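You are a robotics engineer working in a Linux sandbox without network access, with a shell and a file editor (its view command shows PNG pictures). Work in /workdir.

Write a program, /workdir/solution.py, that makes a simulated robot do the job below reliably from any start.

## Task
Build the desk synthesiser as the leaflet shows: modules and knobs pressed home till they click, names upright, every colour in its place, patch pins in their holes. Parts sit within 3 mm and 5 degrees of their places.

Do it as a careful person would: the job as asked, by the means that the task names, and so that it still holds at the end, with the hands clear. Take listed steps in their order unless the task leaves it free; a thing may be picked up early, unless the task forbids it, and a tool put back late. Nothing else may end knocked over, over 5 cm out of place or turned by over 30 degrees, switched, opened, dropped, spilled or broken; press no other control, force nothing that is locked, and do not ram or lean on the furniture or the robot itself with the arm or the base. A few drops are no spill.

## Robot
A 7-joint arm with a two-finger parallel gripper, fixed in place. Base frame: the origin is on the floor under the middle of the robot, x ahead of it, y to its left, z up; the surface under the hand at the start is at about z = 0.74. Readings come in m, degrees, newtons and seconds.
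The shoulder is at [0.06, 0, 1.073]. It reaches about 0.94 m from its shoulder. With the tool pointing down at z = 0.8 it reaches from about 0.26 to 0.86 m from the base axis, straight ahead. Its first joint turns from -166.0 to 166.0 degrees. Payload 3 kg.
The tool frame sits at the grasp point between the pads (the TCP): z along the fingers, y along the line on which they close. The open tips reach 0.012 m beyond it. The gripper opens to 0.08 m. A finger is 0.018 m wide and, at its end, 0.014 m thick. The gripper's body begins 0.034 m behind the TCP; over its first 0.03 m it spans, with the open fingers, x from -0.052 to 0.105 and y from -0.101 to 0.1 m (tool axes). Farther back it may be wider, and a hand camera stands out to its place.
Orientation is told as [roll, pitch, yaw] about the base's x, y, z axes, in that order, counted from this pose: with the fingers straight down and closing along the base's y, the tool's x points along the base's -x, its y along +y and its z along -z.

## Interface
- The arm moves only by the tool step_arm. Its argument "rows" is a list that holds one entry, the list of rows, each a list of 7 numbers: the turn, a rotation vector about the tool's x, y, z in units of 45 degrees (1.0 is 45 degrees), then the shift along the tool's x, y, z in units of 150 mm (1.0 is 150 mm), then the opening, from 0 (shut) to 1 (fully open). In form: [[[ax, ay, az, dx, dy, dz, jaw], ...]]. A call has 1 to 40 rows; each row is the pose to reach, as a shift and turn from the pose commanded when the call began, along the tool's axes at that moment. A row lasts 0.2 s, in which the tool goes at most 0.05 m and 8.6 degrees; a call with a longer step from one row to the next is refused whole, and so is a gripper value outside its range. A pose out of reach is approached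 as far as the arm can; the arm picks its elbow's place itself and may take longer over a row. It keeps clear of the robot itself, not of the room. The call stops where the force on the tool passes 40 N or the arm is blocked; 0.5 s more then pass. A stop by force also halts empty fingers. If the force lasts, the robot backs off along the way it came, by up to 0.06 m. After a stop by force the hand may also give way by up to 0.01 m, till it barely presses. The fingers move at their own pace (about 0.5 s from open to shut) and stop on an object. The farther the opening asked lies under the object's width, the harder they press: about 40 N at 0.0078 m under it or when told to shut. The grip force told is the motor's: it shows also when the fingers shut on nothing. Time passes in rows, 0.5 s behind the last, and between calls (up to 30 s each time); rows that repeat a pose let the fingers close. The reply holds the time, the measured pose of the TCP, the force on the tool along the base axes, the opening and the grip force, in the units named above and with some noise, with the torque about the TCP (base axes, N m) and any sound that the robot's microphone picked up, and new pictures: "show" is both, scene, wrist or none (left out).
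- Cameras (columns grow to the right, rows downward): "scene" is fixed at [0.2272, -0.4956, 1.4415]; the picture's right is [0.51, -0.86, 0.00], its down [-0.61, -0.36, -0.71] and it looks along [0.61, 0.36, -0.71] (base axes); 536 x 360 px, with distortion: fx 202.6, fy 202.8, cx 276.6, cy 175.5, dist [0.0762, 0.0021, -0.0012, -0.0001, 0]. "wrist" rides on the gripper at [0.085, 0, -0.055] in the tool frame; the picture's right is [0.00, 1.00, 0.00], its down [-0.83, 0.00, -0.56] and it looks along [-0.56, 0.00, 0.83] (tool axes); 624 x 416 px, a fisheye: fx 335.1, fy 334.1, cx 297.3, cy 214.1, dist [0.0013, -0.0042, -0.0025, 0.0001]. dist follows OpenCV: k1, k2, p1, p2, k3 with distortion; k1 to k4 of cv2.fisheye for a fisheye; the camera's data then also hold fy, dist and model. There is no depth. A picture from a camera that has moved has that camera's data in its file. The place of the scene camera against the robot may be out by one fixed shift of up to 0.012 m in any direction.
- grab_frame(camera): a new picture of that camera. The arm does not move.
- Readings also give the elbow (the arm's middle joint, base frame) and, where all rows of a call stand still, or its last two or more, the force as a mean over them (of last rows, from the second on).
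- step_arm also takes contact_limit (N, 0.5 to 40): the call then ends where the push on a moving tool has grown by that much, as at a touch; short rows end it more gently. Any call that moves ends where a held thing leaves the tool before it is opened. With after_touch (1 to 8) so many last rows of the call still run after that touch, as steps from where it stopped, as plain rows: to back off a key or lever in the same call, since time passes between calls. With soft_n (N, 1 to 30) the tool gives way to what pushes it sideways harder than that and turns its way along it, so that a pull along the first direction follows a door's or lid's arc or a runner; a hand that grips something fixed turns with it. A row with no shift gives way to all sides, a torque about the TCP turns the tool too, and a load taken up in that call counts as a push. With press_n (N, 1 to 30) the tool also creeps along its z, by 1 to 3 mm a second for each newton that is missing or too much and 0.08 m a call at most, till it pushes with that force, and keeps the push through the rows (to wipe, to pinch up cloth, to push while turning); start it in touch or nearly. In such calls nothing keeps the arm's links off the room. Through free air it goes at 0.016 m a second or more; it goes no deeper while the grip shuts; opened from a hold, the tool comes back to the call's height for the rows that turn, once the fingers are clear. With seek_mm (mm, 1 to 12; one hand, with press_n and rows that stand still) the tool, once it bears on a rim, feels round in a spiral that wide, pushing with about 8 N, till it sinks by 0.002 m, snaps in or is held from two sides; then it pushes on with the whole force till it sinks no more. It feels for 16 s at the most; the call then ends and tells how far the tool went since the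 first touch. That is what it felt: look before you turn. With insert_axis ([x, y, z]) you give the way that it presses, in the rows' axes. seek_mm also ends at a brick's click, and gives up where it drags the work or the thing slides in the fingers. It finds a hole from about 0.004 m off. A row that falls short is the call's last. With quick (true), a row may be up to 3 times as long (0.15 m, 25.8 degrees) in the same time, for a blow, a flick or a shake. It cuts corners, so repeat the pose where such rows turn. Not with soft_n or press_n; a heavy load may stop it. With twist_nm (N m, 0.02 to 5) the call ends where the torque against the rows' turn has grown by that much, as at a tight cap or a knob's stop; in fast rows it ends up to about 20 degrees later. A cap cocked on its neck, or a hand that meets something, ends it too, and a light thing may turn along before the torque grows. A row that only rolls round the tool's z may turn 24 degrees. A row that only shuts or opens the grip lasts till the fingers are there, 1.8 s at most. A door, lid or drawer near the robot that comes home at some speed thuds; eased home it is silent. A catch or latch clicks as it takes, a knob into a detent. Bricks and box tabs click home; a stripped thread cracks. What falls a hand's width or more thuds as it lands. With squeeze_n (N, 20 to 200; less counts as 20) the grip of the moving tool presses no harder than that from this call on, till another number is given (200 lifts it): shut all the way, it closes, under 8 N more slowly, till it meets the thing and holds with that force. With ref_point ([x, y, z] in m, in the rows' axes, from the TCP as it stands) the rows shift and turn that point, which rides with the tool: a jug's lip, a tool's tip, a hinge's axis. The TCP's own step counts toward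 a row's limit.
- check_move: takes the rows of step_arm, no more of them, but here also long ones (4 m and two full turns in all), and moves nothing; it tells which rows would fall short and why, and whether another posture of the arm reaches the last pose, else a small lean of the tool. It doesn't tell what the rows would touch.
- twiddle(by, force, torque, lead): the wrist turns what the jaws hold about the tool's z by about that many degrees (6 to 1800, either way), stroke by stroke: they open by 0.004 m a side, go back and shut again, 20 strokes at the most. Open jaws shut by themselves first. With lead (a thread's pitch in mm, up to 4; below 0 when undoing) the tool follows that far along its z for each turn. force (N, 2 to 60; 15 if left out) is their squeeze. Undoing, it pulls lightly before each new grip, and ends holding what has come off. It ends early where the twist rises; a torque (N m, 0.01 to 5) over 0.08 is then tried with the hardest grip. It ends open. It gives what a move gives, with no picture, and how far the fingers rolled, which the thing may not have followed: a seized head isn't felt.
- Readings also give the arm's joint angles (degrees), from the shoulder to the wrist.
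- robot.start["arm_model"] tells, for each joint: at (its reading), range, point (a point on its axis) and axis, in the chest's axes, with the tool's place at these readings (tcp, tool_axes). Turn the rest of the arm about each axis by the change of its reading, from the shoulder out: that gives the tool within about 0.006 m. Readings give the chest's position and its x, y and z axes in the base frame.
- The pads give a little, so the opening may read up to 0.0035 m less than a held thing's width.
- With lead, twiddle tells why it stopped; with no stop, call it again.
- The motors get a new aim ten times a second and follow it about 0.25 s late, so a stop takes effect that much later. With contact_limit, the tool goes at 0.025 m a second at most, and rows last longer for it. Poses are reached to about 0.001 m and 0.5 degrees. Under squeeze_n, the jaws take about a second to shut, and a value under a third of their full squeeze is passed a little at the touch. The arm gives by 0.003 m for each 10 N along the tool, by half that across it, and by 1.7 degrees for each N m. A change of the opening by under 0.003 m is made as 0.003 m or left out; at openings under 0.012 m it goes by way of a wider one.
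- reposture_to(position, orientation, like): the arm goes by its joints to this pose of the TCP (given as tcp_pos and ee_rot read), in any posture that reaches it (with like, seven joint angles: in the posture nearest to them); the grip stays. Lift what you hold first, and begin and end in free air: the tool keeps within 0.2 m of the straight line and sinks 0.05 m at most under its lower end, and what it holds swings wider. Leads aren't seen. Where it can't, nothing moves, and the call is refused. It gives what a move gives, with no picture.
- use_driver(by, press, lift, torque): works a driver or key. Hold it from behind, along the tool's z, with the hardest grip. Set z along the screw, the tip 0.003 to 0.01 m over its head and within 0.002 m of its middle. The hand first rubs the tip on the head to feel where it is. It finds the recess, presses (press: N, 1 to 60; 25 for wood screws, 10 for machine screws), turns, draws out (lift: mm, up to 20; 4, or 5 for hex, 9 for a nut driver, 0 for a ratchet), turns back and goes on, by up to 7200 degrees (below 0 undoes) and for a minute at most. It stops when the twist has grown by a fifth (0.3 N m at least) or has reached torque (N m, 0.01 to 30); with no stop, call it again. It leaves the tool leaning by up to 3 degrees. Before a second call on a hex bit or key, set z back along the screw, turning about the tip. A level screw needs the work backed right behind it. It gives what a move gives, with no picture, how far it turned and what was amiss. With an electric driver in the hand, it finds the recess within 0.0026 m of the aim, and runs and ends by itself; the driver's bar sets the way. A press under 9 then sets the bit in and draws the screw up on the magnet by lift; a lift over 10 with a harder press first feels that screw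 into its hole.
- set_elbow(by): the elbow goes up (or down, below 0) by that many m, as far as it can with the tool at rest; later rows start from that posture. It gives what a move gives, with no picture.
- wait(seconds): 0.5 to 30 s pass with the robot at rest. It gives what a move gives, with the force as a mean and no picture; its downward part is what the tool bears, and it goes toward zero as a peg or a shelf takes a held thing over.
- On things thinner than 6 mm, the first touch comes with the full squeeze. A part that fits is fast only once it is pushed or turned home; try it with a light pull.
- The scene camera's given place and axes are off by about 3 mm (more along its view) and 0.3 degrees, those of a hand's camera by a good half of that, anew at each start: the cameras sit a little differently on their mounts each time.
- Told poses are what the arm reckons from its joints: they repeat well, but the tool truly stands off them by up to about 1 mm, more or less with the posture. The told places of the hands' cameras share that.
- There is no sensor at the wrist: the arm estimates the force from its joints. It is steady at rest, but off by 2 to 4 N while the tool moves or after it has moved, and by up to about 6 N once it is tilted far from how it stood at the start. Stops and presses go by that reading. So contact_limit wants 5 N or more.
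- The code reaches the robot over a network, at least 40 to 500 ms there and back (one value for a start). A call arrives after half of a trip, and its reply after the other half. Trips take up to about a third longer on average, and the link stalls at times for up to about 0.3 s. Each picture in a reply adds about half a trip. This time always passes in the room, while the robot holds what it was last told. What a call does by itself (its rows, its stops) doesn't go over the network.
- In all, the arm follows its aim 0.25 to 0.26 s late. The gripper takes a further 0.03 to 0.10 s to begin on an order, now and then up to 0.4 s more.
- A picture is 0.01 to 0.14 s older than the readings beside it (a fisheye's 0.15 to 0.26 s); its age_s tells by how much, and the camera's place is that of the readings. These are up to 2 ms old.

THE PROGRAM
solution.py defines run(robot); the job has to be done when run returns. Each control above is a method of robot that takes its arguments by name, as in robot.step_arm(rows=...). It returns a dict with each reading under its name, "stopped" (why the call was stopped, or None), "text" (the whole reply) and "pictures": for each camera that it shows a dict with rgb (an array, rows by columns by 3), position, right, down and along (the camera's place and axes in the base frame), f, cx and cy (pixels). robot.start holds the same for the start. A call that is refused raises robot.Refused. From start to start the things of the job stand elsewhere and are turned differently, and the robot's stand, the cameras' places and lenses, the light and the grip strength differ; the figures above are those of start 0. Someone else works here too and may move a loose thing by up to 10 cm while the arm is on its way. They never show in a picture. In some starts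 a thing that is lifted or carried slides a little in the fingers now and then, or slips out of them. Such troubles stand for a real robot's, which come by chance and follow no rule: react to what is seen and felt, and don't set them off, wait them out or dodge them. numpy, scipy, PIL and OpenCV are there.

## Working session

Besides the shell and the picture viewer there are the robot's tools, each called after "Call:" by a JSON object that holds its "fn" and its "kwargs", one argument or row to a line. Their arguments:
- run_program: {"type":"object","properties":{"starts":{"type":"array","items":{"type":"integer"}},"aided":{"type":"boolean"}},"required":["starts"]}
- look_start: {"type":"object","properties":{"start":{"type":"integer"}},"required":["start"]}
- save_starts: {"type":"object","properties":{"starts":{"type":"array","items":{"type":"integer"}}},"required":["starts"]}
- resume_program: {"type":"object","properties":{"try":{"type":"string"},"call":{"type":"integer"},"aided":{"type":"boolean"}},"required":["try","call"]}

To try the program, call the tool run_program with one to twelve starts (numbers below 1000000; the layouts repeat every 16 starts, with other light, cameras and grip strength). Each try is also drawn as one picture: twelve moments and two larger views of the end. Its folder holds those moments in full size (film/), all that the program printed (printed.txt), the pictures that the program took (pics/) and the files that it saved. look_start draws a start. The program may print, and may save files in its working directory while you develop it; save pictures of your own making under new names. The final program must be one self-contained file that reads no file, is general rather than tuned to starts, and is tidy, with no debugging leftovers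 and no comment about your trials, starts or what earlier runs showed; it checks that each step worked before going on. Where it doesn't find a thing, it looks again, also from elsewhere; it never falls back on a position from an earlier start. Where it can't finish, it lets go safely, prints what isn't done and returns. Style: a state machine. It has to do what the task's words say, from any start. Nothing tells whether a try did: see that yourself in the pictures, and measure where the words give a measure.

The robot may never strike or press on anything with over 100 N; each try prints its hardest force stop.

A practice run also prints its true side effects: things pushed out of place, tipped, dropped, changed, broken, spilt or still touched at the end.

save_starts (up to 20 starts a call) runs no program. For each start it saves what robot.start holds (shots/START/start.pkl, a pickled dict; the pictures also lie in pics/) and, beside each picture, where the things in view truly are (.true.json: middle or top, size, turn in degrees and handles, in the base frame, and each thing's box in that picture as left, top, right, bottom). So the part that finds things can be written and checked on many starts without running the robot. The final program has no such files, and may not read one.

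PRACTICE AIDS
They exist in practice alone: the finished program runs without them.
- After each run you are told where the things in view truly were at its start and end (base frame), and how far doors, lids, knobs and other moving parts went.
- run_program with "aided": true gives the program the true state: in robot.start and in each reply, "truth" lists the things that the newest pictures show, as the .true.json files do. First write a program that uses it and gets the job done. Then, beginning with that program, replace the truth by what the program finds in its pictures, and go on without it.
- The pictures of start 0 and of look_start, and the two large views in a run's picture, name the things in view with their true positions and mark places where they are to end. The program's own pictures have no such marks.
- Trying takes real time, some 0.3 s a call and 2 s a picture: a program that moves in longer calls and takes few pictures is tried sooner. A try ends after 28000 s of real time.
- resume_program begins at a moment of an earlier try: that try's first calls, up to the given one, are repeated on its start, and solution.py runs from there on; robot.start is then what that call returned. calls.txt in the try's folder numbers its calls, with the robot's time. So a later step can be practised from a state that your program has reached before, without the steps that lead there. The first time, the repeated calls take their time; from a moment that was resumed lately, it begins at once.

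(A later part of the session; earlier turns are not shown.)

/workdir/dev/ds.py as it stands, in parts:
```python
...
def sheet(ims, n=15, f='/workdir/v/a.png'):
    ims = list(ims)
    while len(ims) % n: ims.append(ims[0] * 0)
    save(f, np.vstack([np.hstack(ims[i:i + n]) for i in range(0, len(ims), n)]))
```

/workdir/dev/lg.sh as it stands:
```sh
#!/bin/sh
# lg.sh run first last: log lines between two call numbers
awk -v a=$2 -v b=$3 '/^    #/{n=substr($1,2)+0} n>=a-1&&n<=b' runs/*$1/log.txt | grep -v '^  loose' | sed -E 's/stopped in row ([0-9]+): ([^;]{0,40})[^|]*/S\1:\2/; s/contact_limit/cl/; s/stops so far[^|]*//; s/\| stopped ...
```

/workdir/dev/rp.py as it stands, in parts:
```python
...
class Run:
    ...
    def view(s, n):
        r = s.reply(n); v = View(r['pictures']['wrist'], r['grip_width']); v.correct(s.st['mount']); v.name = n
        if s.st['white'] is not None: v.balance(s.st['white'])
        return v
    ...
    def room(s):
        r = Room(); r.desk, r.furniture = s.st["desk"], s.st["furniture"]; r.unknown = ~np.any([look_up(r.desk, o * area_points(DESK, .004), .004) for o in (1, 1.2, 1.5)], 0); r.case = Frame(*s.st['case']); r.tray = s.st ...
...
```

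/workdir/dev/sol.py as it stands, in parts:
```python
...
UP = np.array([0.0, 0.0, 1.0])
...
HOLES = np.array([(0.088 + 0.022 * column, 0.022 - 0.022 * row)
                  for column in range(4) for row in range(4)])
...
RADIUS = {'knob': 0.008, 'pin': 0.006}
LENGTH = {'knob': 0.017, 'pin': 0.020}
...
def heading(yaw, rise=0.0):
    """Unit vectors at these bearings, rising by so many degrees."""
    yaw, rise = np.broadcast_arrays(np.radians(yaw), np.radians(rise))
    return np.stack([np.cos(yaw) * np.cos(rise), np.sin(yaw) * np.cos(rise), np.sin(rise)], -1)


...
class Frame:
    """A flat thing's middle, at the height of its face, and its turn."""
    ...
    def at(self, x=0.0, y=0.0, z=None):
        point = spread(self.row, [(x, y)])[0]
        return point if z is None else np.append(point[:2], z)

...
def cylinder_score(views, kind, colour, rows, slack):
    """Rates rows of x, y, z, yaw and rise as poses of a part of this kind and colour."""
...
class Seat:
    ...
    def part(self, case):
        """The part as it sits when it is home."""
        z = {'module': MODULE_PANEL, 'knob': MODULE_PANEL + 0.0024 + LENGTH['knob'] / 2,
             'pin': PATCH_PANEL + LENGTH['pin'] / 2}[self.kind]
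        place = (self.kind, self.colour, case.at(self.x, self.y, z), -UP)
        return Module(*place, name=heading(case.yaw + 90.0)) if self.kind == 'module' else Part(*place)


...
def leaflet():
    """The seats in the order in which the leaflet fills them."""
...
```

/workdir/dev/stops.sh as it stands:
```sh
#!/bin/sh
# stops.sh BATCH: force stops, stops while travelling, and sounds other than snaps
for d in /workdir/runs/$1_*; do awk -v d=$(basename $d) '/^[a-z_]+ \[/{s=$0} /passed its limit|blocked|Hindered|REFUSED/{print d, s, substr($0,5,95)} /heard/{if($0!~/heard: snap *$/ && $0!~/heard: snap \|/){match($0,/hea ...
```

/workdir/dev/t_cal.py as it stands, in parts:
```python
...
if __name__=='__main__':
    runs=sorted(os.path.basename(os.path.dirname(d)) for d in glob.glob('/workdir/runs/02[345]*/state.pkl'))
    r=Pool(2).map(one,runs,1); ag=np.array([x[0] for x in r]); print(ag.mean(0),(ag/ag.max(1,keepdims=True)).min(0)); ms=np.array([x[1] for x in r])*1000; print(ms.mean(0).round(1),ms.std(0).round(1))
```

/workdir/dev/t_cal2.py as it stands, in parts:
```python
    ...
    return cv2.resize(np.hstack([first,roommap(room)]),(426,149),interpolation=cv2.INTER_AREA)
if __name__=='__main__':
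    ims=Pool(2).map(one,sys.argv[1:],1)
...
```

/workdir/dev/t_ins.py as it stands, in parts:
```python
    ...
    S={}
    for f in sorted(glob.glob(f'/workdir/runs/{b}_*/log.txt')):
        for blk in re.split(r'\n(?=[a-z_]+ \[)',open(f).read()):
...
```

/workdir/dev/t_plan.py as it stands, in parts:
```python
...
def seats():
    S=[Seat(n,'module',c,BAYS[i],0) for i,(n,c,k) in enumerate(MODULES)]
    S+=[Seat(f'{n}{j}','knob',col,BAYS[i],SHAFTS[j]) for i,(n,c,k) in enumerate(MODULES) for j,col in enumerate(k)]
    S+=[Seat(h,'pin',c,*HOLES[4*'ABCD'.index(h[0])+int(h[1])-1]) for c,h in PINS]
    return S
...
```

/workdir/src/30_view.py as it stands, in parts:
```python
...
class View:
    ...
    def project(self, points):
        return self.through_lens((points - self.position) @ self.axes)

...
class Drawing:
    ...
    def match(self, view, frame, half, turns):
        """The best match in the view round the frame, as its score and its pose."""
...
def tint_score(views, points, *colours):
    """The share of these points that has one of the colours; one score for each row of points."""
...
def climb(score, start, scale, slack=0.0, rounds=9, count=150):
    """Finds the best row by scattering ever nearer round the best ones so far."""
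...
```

```bash
cd /workdir/dev && cat > a.py <<'E'
from rp import *
import glob
for d in sorted(glob.glob('/workdir/runs/026_*'))+sorted(glob.glob('/workdir/runs/025_*'))[:4]:
    R=Run(os.path.basename(d)); C=R.calls
    ok=[c for c in C if not isinstance(c[2],str)]
    mx=max(c[2]['finger_force'] for c in ok)
    out=[]
    for i,c in enumerate(C):
        if not isinstance(c[2],str) and c[1].get('contact_limit')==8.0 and c[2]['finger_force']>5 and c[2]['grip_width']>0.004 and c[1].get('squeeze_n',200)==200:
            out.append(f"{c[2]['grip_width']*1e4:.0f}:{c[2]['finger_force']:.0f}")
    print(os.path.basename(d), 'max',mx, ' '.join(out))
E
python a.py
```

```text
026_start104 max 28.8 87:28 88:20 87:28 87:28 88:21 148:18 154:18 151:18 151:28 154:18 153:28 154:18 148:19 154:19 109:18 106:28 111:18 106:28 112:19 113:19 106:28 108:18
026_start105 max 26.6 87:19 87:19 87:18 87:21 87:19 87:19 151:18 148:18 151:17 154:17 154:17 146:27 151:17 154:18 154:18 106:18 112:17 109:17 109:18 109:18 106:18
026_start107 max 26.5 89:19 89:20 86:19 89:19 89:21 152:17 155:17 152:17 155:17 145:19 155:17 155:16 155:17 149:18 109:18 106:17 109:18 109:19 109:18 109:17
026_start108 max 44.8 87:32 86:44 86:44 86:44 86:44 148:44 150:44 150:45 150:44 146:44 144:44 148:44 148:44 148:44 106:39 106:38 108:38 106:39 104:38 103:40
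026_start109 max 27.6 86:28 86:27 86:27 86:27 86:27 154:17 154:18 149:27 152:18 154:18 146:27 151:27 146:27 155:17 108:27 106:27 110:27 108:27 108:27 108:26
026_start110 max 36.5 89:22 86:36 86:36 89:24 89:20 89:21 149:36 152:36 149:36 149:36 149:36 149:36 152:36 152:35 145:36 106:35 106:32 106:31 106:31 106:32 106:32
026_start111 max 29.8 86:29 86:29 86:29 86:29 86:29 153:19 149:29 149:19 155:18 149:29 151:29 151:20 153:29 151:29 109:18 107:29 107:29 107:29 109:20 107:20 107:29 109:19
026_start112 max 45.7 87:32 84:45 87:45 87:45 87:32 152:44 146:45 149:45 152:46 146:45 149:45 146:45 152:44 146:45 105:40 105:39 105:39 109:40 105:40 102:40
026_start113 max 31.6 89:22 89:19 86:31 89:21 89:20 154:19 151:20 146:32 151:20 154:20 149:31 146:30 151:19 154:20 105:31 111:19 108:20 105:31 105:28 108:28 108:31 108:31
026_start119 max 22.9 88:22 88:22 88:22 88:23 88:22 88:22 88:22 150:22 150:22 150:22 150:22 150:22 153:22 150:22 150:22 153:22 153:22 153:22 109:22 109:22 109:22 109:22 112:22 109:22
025_start100 max 38.8 87:38 87:38 87:39 87:38 87:38 148:38 151:38 151:38 151:38 150:38 150:38 150:38 151:37 150:38 107:38 320:38 105:38 321:38 105:38 105:38 105:38 107:38 104:38 109:39 107:38
025_start101 max 33.8 88:33 88:33 88:33 88:33 88:33 148:34 152:33 148:33 144:33 148:33 148:33 148:34 144:33 152:33 148:33 108:33 108:33 320:32 108:33 108:33 108:32 316:33 108:33 108:33 104:33
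025_start102 max 32.8 86:32 86:32 86:32 86:32 86:32 151:32 151:32 148:32 151:32 151:33 151:32 148:32 151:32 148:32 310:32 104:32 104:32 108:32 320:32 104:32 104:32 108:32 108:32 108:32 320:32 104:32
025_start103 max 41.7 87:41 87:41 87:41 87:41 87:41 148:41 151:41 145:41 145:41 148:41 151:41 145:41 145:41 145:41 151:41 319:40 107:41 319:41 107:41 104:41 107:41 104:41
```

```bash
cd /workdir/dev && cat > a.py <<'E'
from rp import *
ims=[]
for n,calls in (('026_start107',(295,-2,-1)),('026_start110',(423,-2,-1))):
    R=Run(n); room=R.room()
    for c in calls:
        v=R.view(R.pics[c] if c<0 else c)
        u=np.round(v.project(room.case.at(*HOLES.mean(0)))).astype(int)
        im=np.pad(v.rgb,((90,90),(90,90),(0,0)))[u[1]:u[1]+180,u[0]:u[0]+180]
        im=cv2.resize(im,None,fx=2.5,fy=2.5,interpolation=cv2.INTER_CUBIC); ims.append(im)
sheet(ims,3)
E
python a.py
```

```text
(no output)
```

View /workdir/v/a.png

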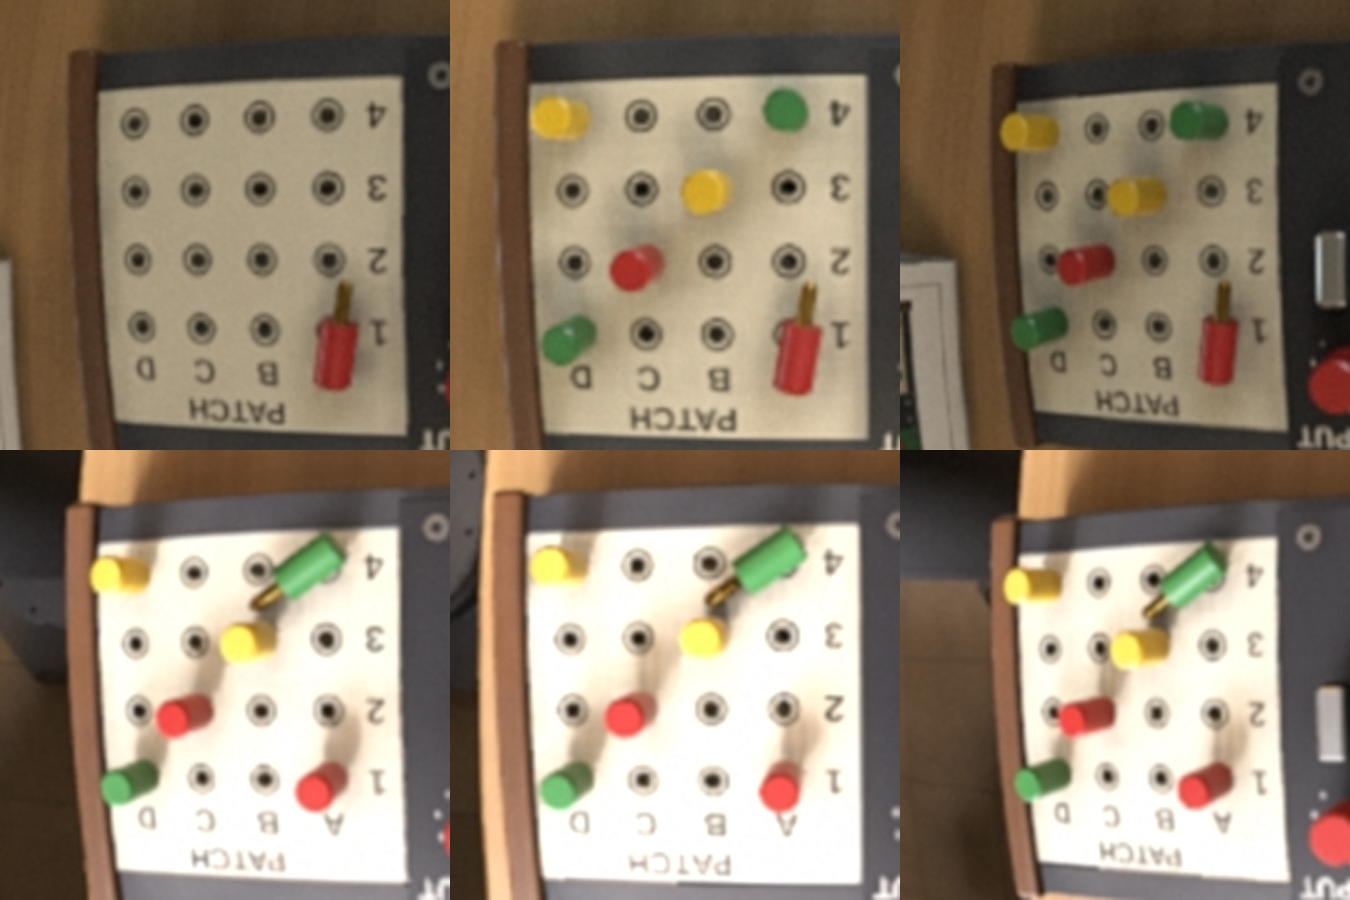

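```bash
cd /workdir/dev && cat > t_pin.py <<'E'
from rp import *
import re, multiprocessing as mp
def scores(views, home):
    def score(rows, slack): return cylinder_score(views, 'pin', home.colour, rows, slack)
    row, up = climb(score, (*home.centre, 0, 90), (0.0005, 0.0005, 0.0005, 0, 0), rounds=5, count=40)
    low = home.centre - (LENGTH['pin']/2 - RADIUS['pin']) * UP
    r2, ly = climb(score, [(*low, yaw, 0) for yaw in range(0, 180, 15)], (0.004, 0.004, 0, 15, 0), slack=0.001, count=100)
    return up, ly, np.linalg.norm(row[:3]-home.centre), tint_score(views, home.crown + 0.0045 * heading(np.arange(0, 360, 45)), home.colour)
def one(d):
    n=os.path.basename(d); R=Run(n); out=[]; seats={s.name:s for s in leaflet()}
    L=open(d+'/log.txt').read().split('\n'); st=None; pics=[]
    for l in L:
        m=re.match(r'([a-z_]+) \[(.*) try',l)
        if m: st=m.groups(); pics=[]
        m=re.match(r' +#(\d+) .*PIC',l)
        if m: pics.append(int(m.group(1)))
        if l.startswith('  case') and st[0]=='check' and 'pin' in st[1] and pics:
            case=Frame(*map(float,l[l.index('[')+1:l.index(']')].split()))
            out.append((n,'check',st[1],pics[-1],*scores([R.view(pics[-1])],seats[st[1]].part(case))))
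    V=[R.view(i) for i in R.pics[-2:]]
    for s in seats.values():
        if s.kind=='pin': out.append((n,'rev',s.name,R.pics[-1],*scores(V,s.part(R.room().case))))
    return out
if __name__=='__main__':
    D=[d for b in sys.argv[1:] for d in sorted(glob.glob(f'/workdir/runs/{b}_*')) if os.path.exists(d+'/state.pkl')]
    with mp.Pool(2) as p: O=sum(p.map(one,D),[])
    pickle.dump(O,open('/tmp/pin.pkl','wb'))
    for k in ('check','rev'):
        o=[x for x in O if x[1]==k]; print(k,len(o),'up pct',np.percentile([x[4] for x in o],[2,5,25,50,95]),'lead',np.percentile([x[4]-x[5] for x in o],[2,5,25,50,95]))
        for x in sorted(o,key=lambda x:x[4]-x[5])[:16]: print('  ',*x[:4],np.round(x[4:],3))
E
time OMP_NUM_THREADS=1 python t_pin.py 023 024 025 026
```

```text
check 227 up pct [0.7067 0.717  0.7481 0.768  0.8133] lead [0.0868 0.108  0.1449 0.2292 0.3064]
   026_start107 check red pin in A1 295 [0.373 0.754 0.002 0.375]
   026_start110 check green pin in A4 423 [0.516 0.732 0.002 0.988]
   023_start81 check yellow pin in D4 378 [0.712 0.631 0.002 0.637]
   026_start113 check yellow pin in D4 353 [0.767 0.683 0.001 0.905]
   025_start102 check yellow pin in D4 369 [0.77  0.683 0.001 1.   ]
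   025_start97 check yellow pin in D4 974 [0.75  0.663 0.    0.97 ]
   025_start106 check green pin in D1 327 [0.772 0.677 0.    1.   ]
   024_start95 check green pin in D1 362 [0.775 0.674 0.    1.   ]
   026_start105 check green pin in D1 379 [0.749 0.645 0.001 1.   ]
   024_start90 check green pin in D1 417 [0.761 0.656 0.    1.   ]
   023_start86 check green pin in D1 397 [0.752 0.646 0.    0.998]
   023_start86 check yellow pin in D4 372 [0.758 0.65  0.001 1.   ]
   025_start100 check yellow pin in D4 328 [0.78  0.671 0.001 1.   ]
   024_start92 check green pin in D1 407 [0.749 0.638 0.001 0.992]
   025_start101 check green pin in D1 391 [0.753 0.641 0.001 0.988]
   026_start119 check yellow pin in D4 508 [0.783 0.671 0.001 1.   ]
rev 228 up pct [0.     0.6728 0.7417 0.7633 0.8069] lead [0.     0.1009 0.1513 0.2384 0.3012]
   026_start107 rev red pin in A1 412 [0.373 0.746 0.002 0.383]
   026_start110 rev green pin in A4 425 [0.506 0.692 0.002 0.839]
   025_start103 rev yellow pin in D4 621 [0.162 0.244 0.001 0.   ]
   024_start90 rev red pin in A1 481 [0. 0. 0. 0.]
   024_start90 rev red pin in C2 481 [0. 0. 0. 0.]
   024_start90 rev yellow pin in B3 481 [0. 0. 0. 0.]
   024_start90 rev yellow pin in D4 481 [0. 0. 0. 0.]
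   024_start90 rev green pin in D1 481 [0. 0. 0. 0.]
   024_start90 rev green pin in A4 481 [0. 0. 0. 0.]
   026_start108 rev green pin in D1 385 [0.71  0.628 0.002 0.755]
   026_start108 rev yellow pin in D4 385 [0.697 0.608 0.002 0.66 ]
   026_start110 rev green pin in D1 425 [0.686 0.587 0.002 0.949]
   023_start83 rev yellow pin in D4 375 [0.782 0.677 0.001 1.   ]
   023_start81 rev yellow pin in D4 437 [0.668 0.556 0.002 0.482]
   024_start93 rev green pin in D1 426 [0.702 0.585 0.002 0.696]
   025_start99 rev yellow pin in D4 394 [0.777 0.659 0.    1.   ]
real	0m16.173s
user	0m28.549s
sys	0m0.847s
```

```bash
cd /workdir/dev && cat > a.py <<'E'
from rp import *
import re, collections
cnt=collections.Counter()
for d in sorted(glob.glob('/workdir/runs/02[2-6]_*')):
    if not os.path.exists(d+'/state.pkl'): continue
    R=Run(os.path.basename(d)); C=R.calls
    L=open(d+'/log.txt').read().split('\n'); st=None
    for j,l in enumerate(L):
        m=re.match(r'([a-z_]+) \[(.*) try',l)
        if m: st=m.groups()
        m=re.match(r' +#(\d+) .*seek_mm',l)
        if m:
            i=int(m.group(1)); r=C[i][2]; kind='knob' if 'knob' in st[1] else 'pin' if 'pin' in st[1] else 'module'
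            nxt=next(x.split()[0] for x in L[j:] if re.match(r'[a-z_]+ \[',x))
            s=(r['stopped'] or 'none')[17:50]; cnt[kind,s,nxt]+=1
            if 'sank' not in s and kind!='pin':
                print(os.path.basename(d),i,kind,s,np.round((np.array(r['tcp_pos'])-C[i-1][2]['tcp_pos'])*1e3,1),nxt, 'snap' in r['text'], 'pop' in r['text'])
for k in sorted(cnt): print(k,cnt[k])
E
python a.py
```

```text
022_start51 356 knob  [-3.9  0.7 -1.2] set_down False False
024_start91 179 knob  [5.3 2.1 0. ] set_down False False
024_start92 49 module  [ -2.6   0.4 -21.3] check False False
025_start90 90 module  [ -1.8  -1.4 -20.8] check False False
026_start108 53 module  [ -1.2   2.2 -21. ] press_home False False
026_start110 47 module  [  0.2  -0.1 -22. ] check False False
026_start110 61 module  [ -1.7   0.7 -20.8] check False False
('knob', '', 'set_down') 2
('knob', ' it sank and bears again, or is h', 'check') 286
('knob', ' it sank and bears again, or is h', 'press_home') 5
('knob', ' it sank and bears again, or is h', 'set_down') 1
('module', '', 'check') 4
('module', '', 'press_home') 1
('module', ' it sank and bears again, or is h', 'check') 129
('module', ' it sank and bears again, or is h', 'press_home') 6
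('module', ' it sank and bears again, or is h', 'set_down') 1
('pin', '', 'check') 4
('pin', '', 'inspect') 2
('pin', '', 'press_home') 1
('pin', '', 'set_down') 4
('pin', ' it sank and bears again, or is h', 'check') 75
('pin', ' it sank and bears again, or is h', 'inspect') 2
```

```bash
cd /workdir && sh dev/stops.sh 026 | cut -c1-200; grep -n -E 'Hindered|back_off|Slipped' runs/026_start119/log.txt | cut -c1-200; cat dev/mis_tail.py | head -40; cat dev/build.sh
```

```text
026_start104 insert [upper knob of the oscillator module try 1] #118 step n6 press_n=28.0 t333 [0.545, 0.5375, 0.7943] F[0.2, -0.9, 3.9] w0.0151 stopped in row
026_start104 insert [lower knob of the echo module try 1] #216 step n6 press_n=28.0 t549 [0.448, 0.416, 0.7967] F[-0.9, -2.0, 1.1] w0.0151 stopped in row
026_start105 insert [oscillator module try 1] #55 step n6 press_n=28.0 t171 [0.544, -0.0877, 0.8018] F[0.2, 0.6, 1.9] w0.0087 stopped in row 
026_start105 insert [envelope module try 1] #108 step n6 press_n=28.0 t306 [0.6351, -0.0743, 0.797] F[0.3, 1.1, 1.5] w0.0087 stopped in row
026_start105 insert [lower knob of the oscillator module try 1] #163 step n6 press_n=28.0 t444 [0.5512, -0.1237, 0.7942] F[0.3, -0.5, 2.9] w0.0151 stopped in r
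026_start105 insert [upper knob of the filter module try 1] #176 step n6 press_n=28.0 t474 [0.5846, -0.0439, 0.7979] F[-0.3, 0.4, 0.6] w0.0151 stopped in r
026_start105 insert [lower knob of the envelope module try 1] #216 heard: pop | stops so far: 4, the hardes
026_start105 insert [lower knob of the envelope module try 1] #217 heard: snap, snap | stops so far: 4, the
026_start107 insert [envelope module try 3] #93 step n6 press_n=28.0 t273 [0.5446, 0.3382, 0.7972] F[0.6, 1.5, 1.1] w0.0089 stopped in row 
026_start107 insert [output module try 1] #121 step n6 press_n=28.0 t348 [0.6029, 0.4094, 0.7953] F[0.5, 1.3, 0.0] w0.0089 stopped in row
026_start107 insert [lower knob of the oscillator module try 1] #146 step n6 press_n=28.0 t413 [0.5166, 0.2443, 0.7992] F[-0.1, 0.2, -1.4] w0.0155 stopped in r
026_start107 insert [upper knob of the echo module try 1] #233 step n6 press_n=28.0 t616 [0.5462, 0.3964, 0.7945] F[0.0, 1.7, 1.8] w0.0155 stopped in row
026_start107 insert [red pin in A1 try 2] #288 heard: pop | stops so far: 4, the hardes
026_start108 insert [oscillator module try 1] #57 heard: pop
026_start109 insert [lower knob of the oscillator module try 1] #132 heard: pop | stopped in row 3: it sank a
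026_start109 insert [lower knob of the oscillator module try 1] #133 heard: snap, snap
026_start110 insert [output module try 2] #144 step n6 press_n=28.0 t428 [0.5009, 0.3091, 0.7942] F[-0.3, 0.4, 1.6] w0.0089 stopped in ro
026_start111 insert [oscillator module try 1] #53 step n6 press_n=28.0 t182 [0.6399, 0.0066, 0.7979] F[-1.2, 0.6, 2.1] w0.0086 stopped in row
026_start111 insert [filter module try 1] #65 step n6 press_n=28.0 t216 [0.641, -0.0394, 0.7957] F[0.2, 1.8, 1.8] w0.0086 stopped in row 
026_start111 insert [output module try 1] #105 step n6 press_n=28.0 t321 [0.6418, -0.1775, 0.7946] F[-0.7, 1.1, 1.1] w0.0086 stopped in r
026_start111 insert [lower knob of the filter module try 1] #167 step n6 press_n=28.0 t466 [0.6076, -0.0392, 0.7966] F[-0.4, 0.6, 1.7] w0.0153 stopped in r
026_start119 insert [envelope module try 1] #80 step n6 press_n=28.0 t223 [0.2813, 0.3882, 0.8084] F[-0.1, -1.8, 0.4] w0.0088 stopped in ro
026_start119 press_home [echo module try 1] #104 step n2  t274 [0.3053, 0.4266, 0.8296] F[-1.6, 0.0, -0.5] w0.0 stopped in row 2: the force
026_start119 press_home [echo module try 1]  Hindered('the hand was stopped on its way')
026_start119 insert [echo module try 7] #157 step n6 press_n=28.0 t453 [0.3069, 0.4255, 0.7956] F[-0.9, 0.9, -0.8] w0.0088 stopped in r
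026_start119 insert [upper knob of the envelope module try 1] #293 step n15  t776 [0.2489, 0.4098, 0.8266] F[0.4, -0.8, -0.1] w0.0153 stopped in row 15: the 
026_start119 insert [upper knob of the envelope module try 1]  Hindered('the hand was stopped on its way')
026_start119 set_down [upper knob of the envelope module try 1] #295 heard: thud | stops so far: 4, the harde
026_start119 insert [lower knob of the envelope module try 1] #346 heard: pop | stops so far: 4, the hardes
026_start119 insert [lower knob of the envelope module try 1] #347 heard: snap, snap | stops so far: 4, the
026_start119 insert [upper knob of the echo module try 1] #361 step n6 press_n=28.0 t926 [0.2801, 0.4451, 0.7969] F[0.9, 0.1, 0.4] w0.0153 stopped in row
026_start119 grip [red pin in A1 try 1] #404 step n3  t1032 [0.6597, 0.0646, 0.7549] F[-1.6, 0.1, -0.7] w0.0371 stopped in row 1: the f
176:  !! Hindered('the hand was stopped on its way')
177:back_off [echo module try 1]
503:  !! Hindered('the hand was stopped on its way')
504:back_off [upper knob of the envelope module try 1]
508:  !! Slipped()


# ---- dev harness: lets go of carried parts now and then, to practise the recovery ----
_carry, _run = Job.carry_to, Arm.run
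MIS = dict(rng=None, done=set(), armed=False, n=0)
def _c(self, pose):
    if MIS['rng'] is None: MIS['rng'] = np.random.default_rng(int(abs(self.arm.robot.start['pictures']['wrist']['rgb'].sum())))
    p = {'module': 0.4, 'knob': 0.2, 'pin': 0.25}[self.part.kind]
    MIS['armed'] = self.seat.name not in MIS['done'] and MIS['n'] < 5 and MIS['rng'].random() < p
    MIS['done'].add(self.seat.name); MIS['what'] = self.part.colour[:3] + self.part.kind[:3]
    try: _carry(self, pose)
    finally: MIS['armed'] = False
def _r(self, poses, show='none', **o):
    if MIS['armed'] and self.held_width and len(poses) > 3:
        MIS['armed'] = False; MIS['n'] += 1
        k = int(MIS['rng'].integers(1, min(len(poses) - 1, 38))); poses = poses[:k + 2]; place, axes = self.place, self.axes
        rr = [[*map(float, np.append(Rotation.from_matrix(axes.T @ p.axes).as_rotvec() / (np.pi / 4), (p.place - place) @ axes / 0.15)), 0.0 if i < k else 0.35] for i, p in enumerate(poses)]
        self.reply = self.robot.step_arm(rows=[rr], show='none'); NOTES.append('DROP' + MIS['what'])
        self.rest(4)
        return True
    return _run(self, poses, show, **o)
Job.carry_to, Arm.run = _c, _r
#!/bin/sh
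# build.sh: dev/sol.py only; build.sh dbg: solution.py with the debug tail; build.sh final: plain solution.py
cd /workdir && cat src/*.py > dev/sol.py
[ "$1" = dbg ] && cat dev/sol.py dev/tail.py > solution.py
[ "$1" = final ] && cp dev/sol.py solution.py
python3 -m py_compile dev/sol.py
```

```bash
cd /workdir && sh dev/lg.sh 026_start119 88 112 200; echo ...; sh dev/lg.sh 026_start119 284 302 200; echo ...; sh dev/lg.sh 026_start119 398 408 200; grep -n '#104 \|#293 \|#404 ' runs/026_start119/log.txt | cut -c1-400
```

```text
    #87 step n1  t232 [0.2766, 0.3921, 0.8272] F[-2.9, -6.4, 16.2] w0.0  
    #88 step n2  t233 [0.2767, 0.3915, 0.8408] F[-0.8, -0.9, -0.7] w0.0  
check [envelope module try 1]
    #89 step n5  PIC t234 [0.3055, 0.4586, 0.9405] F[-3.5, 0.0, -1.1] w0.0799  
  case [ 0.3082  0.4304  0.78   51.3397] mount [-0.0015  0.0008  0.0002 -0.0003 -0.0001  0.0006]
choose [envelope module try 1]
  part green module [0.0419 0.6213 0.7761] ax[-0. -0. -1.] q0.69 f0 slant 0 yaw 48
inspect [echo module try 0]
    #90 step n9  PIC t237 [0.0846, 0.6628, 0.9063] F[-2.8, -0.9, -0.4] w0.0799  
    #91 step n4  PIC t239 [-0.0181, 0.6226, 0.9068] F[-2.7, 0.8, -1.4] w0.0799  
  part green module [0.042  0.6216 0.7751] ax[-0. -0. -1.] q0.74 f0 slant 0 yaw 49
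plan [echo module try 1]
  grasp [0.042  0.6216 0.7901] yaw -131 tilt 0 bank 0 open 0.019 c[0.    0.    0.015] lean -0 v2.57 -> [0.3054 0.4269 0.782 ]
grip [echo module try 1]
    #92 step n20  t245 [0.0425, 0.6222, 0.8098] F[0.2, -1.0, -0.3] w0.0194  
    #93 step n4 cl=8.0 t246 [0.0424, 0.6211, 0.7905] F[-0.6, 0.3, 0.5] w0.0194  
    #94 step n3  t247 [0.0422, 0.6211, 0.7905] F[-0.7, 0.1, 0.7] w0.0088  
    #95 step n2  t248 [0.0423, 0.621, 0.8082] F[-0.7, -0.4, -1.8] w0.0088  
insert [echo module try 1]
    #96 step n40  t257 [0.3052, 0.4268, 0.8316] F[-3.0, -0.2, -2.3] w0.0088  
    #97 step n7 cl=8.0 t259 [0.3059, 0.4268, 0.8173] F[-0.9, -0.5, -1.7] w0.0088 S5:the force on the tool changed by as much
    #98 step n3 press_n=10.0 seek_mm=5 t265 [0.3065, 0.4238, 0.8129] F[-0.5, 1.2, 0.4] w0.0088 S3:it sank and bears again, or is held from| 
    #99 step n6 press_n=28.0 t267 [0.3073, 0.4252, 0.8106] F[-1.9, -5.4, 26.7] w0.0088  
    #100 step n1  t268 [0.3073, 0.4252, 0.8107] F[-0.1, -1.6, 14.9] w0.0088  
    #101 step n2  t270 [0.307, 0.4251, 0.811] F[-1.1, 0.8, 2.3] w0.016  
    #102 step n3  t271 [0.306, 0.4236, 0.8393] F[-0.3, 0.3, -0.4] w0.0156  
  held off[ 0.0003 -0.      0.0004]
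press_home [echo module try 1]
    #103 step n3  t272 [0.3061, 0.4237, 0.8396] F[0.1, 0.3, -0.5] w0.0  
    #104 step n2  t274 [0.3053, 0.4266, 0.8296] F[-1.6, 0.0, -0.5] w0.0 S2:the force on the tool passed its limit a
  !! Hindered('the hand was stopped on its way')
back_off [echo module try 1]
    #105 step n4  t275 [0.3051, 0.4263, 0.8693] F[-1.6, -0.8, -1.5] w0.0  
give_up_part [echo module try 2]
choose [echo module try 2]
  part green module [0.042  0.6216 0.7751] ax[-0. -0. -1.] q0.74 f1 slant 0 yaw 49
search_again [echo module try 2]
    #106 step n17  PIC t279 [0.1981, 0.5164, 0.9081] F[-0.4, 0.8, 1.2] w0.0796  
    #107 step n5  PIC t281 [0.0676, 0.5502, 0.9097] F[0.0, 0.0, -0.4] w0.0796  
    #108 step n5  PIC t288 [0.1509, 0.6367, 0.9076] F[-0.2, 0.7, -0.9] w0.0796  
    #109 step n5  PIC t290 [0.0186, 0.6034, 0.9076] F[-0.8, 0.6, 0.4] w0.0796  
    #110 step n11  PIC t299 [0.337, 0.3708, 0.9093] F[-1.3, 2.2, -0.1] w0.0796  
    #111 step n5  PIC t301 [0.206, 0.4071, 0.9084] F[-0.4, 0.3, -0.8] w0.0796  
    #112 step n10  PIC t309 [0.523, 0.309, 0.9071] F[-0.8, 0.7, 0.1] w0.0796  
...
    #283 step n3  t753 [0.278, 0.3298, 0.8345] F[0.3, 1.3, -2.8] w0.0235  
  held off[-0.0005  0.      0.0005]
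check [lower knob of the filter module try 1]
    #284 step n7  PIC t755 [0.3071, 0.4553, 0.9408] F[-2.9, 0.1, -0.5] w0.0799  
  case [ 0.3097  0.4269  0.78   52.3046] mount [-0.0015  0.0008  0.0002 -0.0003 -0.0001  0.0006]
choose [lower knob of the filter module try 1]
  part black knob [0.4978 0.012  0.7485] ax[-0. -0. -1.] q0.64 f0
inspect [upper knob of the envelope module try 0]
    #285 step n14  PIC t759 [0.5566, 0.0284, 0.8774] F[-1.2, 0.0, -1.0] w0.0799  
    #286 step n4  PIC t760 [0.4457, 0.0421, 0.8799] F[-0.8, -2.2, -0.4] w0.0799  
  part black knob [0.4971 0.0116 0.7485] ax[-0. -0. -1.] q0.64 f0
plan [upper knob of the envelope module try 1]
  grasp [0.4949 0.0093 0.756 ] yaw 45 tilt 0 bank 0 open 0.026 c[-0.0032 -0.      0.0075] lean -0 v2.35 -> [0.2523 0.4082 0.7929]
grip [upper knob of the envelope module try 1]
    #287 step n4  t763 [0.474, 0.0231, 0.8198] F[-0.8, 0.3, -1.0] w0.0258  
    #288 step n7 cl=12.0 t767 [0.495, 0.0093, 0.7761] F[0.9, 1.2, -0.8] w0.0258  
    #289 step n5 cl=8.0 t768 [0.4947, 0.0094, 0.7558] F[-0.1, -0.3, 0.2] w0.0258  
    #290 step n3  t770 [0.4946, 0.0095, 0.7559] F[-0.1, -0.2, 0.4] w0.0153  
    #291 step n2  t770 [0.4946, 0.01, 0.7747] F[-0.8, 0.4, 0.3] w0.0153  
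insert [upper knob of the envelope module try 1]
    #292 step n2 cl=12.0 t773 [0.4942, 0.0093, 0.8131] F[-0.3, 1.1, -2.3] w0.0153  
    #293 step n15  t776 [0.2489, 0.4098, 0.8266] F[0.4, -0.8, -0.1] w0.0153 S15:the force on the tool passed its limit a
  !! Hindered('the hand was stopped on its way')
back_off [upper knob of the envelope module try 1]
    #294 step n4  t778 [0.249, 0.4096, 0.8657] F[0.1, 0.3, -0.1] w0.0153  
set_down [upper knob of the envelope module try 1]
    #295 step n17  t780 [0.4688, 0.1973, 0.8896] F[-0.1, 0.5, -0.8] w0.0 S10:the held thing left the tool| 
  !! Slipped()
after_slip [upper knob of the envelope module try 1]
    #296 step n4  t782 [0.4686, 0.1969, 0.9291] F[-0.7, 0.1, -1.4] w0.0  
    #297 step n8  t784 [0.4686, 0.197, 0.929] F[-0.7, 0.0, -1.2] w0.0  
    #298 step n5  PIC t786 [0.4975, 0.0611, 0.9209] F[2.3, 1.8, -1.0] w0.0799  
    #299 step n5  PIC t787 [0.4939, 0.1968, 0.9203] F[1.2, 1.1, -1.1] w0.0799  
  tray [  0.5658   0.1618   0.749  315.1596]
choose [upper knob of the envelope module try 1]
  part black knob [0.4971 0.0116 0.7485] ax[-0. -0. -1.] q0.64 f0
search_again [upper knob of the envelope module try 1]
    #300 step n10  PIC t790 [0.4288, 0.0789, 0.92] F[2.2, 0.0, -0.6] w0.0799  
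    #301 step n5  PIC t792 [0.5452, 0.1467, 0.9204] F[2.9, 0.2, -0.9] w0.0799  
  tray [  0.5658   0.1618   0.749  315.1596]
choose [upper knob of the envelope module try 1]
  part black knob [0.5311 0.1714 0.754 ] ax[-0.99 -0.14  0.  ] q0.68 f0
inspect [upper knob of the envelope module try 1]
    #302 step n6  PIC t795 [0.5234, 0.1119, 0.8847] F[2.2, 1.0, -0.2] w0.0799  
...
    #397 step n3  t1010 [0.3126, 0.4796, 0.8238] F[-0.1, 0.0, -0.2] w0.0224  
  held off[-0.0001 -0.     -0.0003]
check [upper knob of the output module try 1]
    #398 step n25  PIC t1015 [0.306, 0.4548, 0.9409] F[-1.9, -1.0, -0.8] w0.0799  
  case [ 0.3096  0.4267  0.78   52.1469] mount [-0.0015  0.0008  0.0002 -0.0003 -0.0001  0.0006]
choose [upper knob of the output module try 1]
  part red pin [0.6648 0.0699 0.746 ] ax[-0.86 -0.51 -0.  ] q0.76 f0
inspect [red pin in A1 try 0]
    #399 step n14  PIC t1019 [0.68, 0.1278, 0.8738] F[-2.0, -1.0, -1.0] w0.0799  
    #400 step n4  PIC t1020 [0.6129, 0.0408, 0.8767] F[-3.9, -0.6, -0.8] w0.0799  
  part red pin [0.6652 0.0691 0.746 ] ax[-0.85 -0.53 -0.  ] q0.72 f0
plan [red pin in A1 try 1]
  grasp [0.6605 0.0644 0.7547] yaw -58 tilt -16 bank 0 open 0.043 c[0.0039 0.0065 0.0079] lean 64 v1.98 -> None
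grip [red pin in A1 try 1]
    #401 step n23 cl=12.0 t1028 [0.6524, 0.0607, 0.8692] F[-2.3, -1.1, -0.2] w0.0428  
    #402 step n10  t1030 [0.6599, 0.064, 0.7747] F[-2.7, -0.4, -0.8] w0.0428  
    #403 step n4 cl=8.0 t1032 [0.6602, 0.0645, 0.7547] F[-2.3, -0.3, 1.2] w0.0428  
    #404 step n3  t1032 [0.6597, 0.0646, 0.7549] F[-1.6, 0.1, -0.7] w0.0371 S1:the force on the tool passed its limit a
    #405 step n2  t1034 [0.6598, 0.0647, 0.755] F[-1.6, 0.1, -0.6] w0.0428  
    #406 step n3  t1035 [0.6597, 0.0645, 0.7839] F[-1.1, -0.2, -1.7] w0.0428  
inspect [red pin in A1 try 1]
    #407 step n7  t1037 [0.6649, 0.0726, 0.8833] F[-0.8, -0.3, -0.9] w0.0799  
    #408 step n19 cl=12.0 t1041 [0.6875, 0.1166, 0.8702] F[-3.0, -0.5, -2.0] w0.0799  
175:    #104 step n2  t274 [0.3053, 0.4266, 0.8296] F[-1.6, 0.0, -0.5] w0.0 stopped in row 2: the force on the tool passed its limit at 40 N (the readings are from after the stop); the commanded pose is now the measured one stops so far: 2, the hardest at 40 N | stopped in row 2: the force on the tool passed its limit at 40 N (the readings are from after the stop); the commanded pose is now the me
502:    #293 step n15  t776 [0.2489, 0.4098, 0.8266] F[0.4, -0.8, -0.1] w0.0153 stopped in row 15: the force on the tool passed its limit at 40 N (the readings are from after the stop); the commanded pose is now the measured one stops so far: 4, the hardest at 40 N | stopped in row 15: the force on the tool passed its limit at 40 N (the readings are from after the stop); the commanded pose is now 
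715:    #404 step n3  t1032 [0.6597, 0.0646, 0.7549] F[-1.6, 0.1, -0.7] w0.0371 stopped in row 1: the force on the tool passed its limit at 40 N (the readings are from after the stop); the commanded pose is now the measured one stops so far: 6, the hardest at 40 N | stopped in row 1: the force on the tool passed its limit at 40 N (the readings are from after the stop); the commanded pose is now th
```

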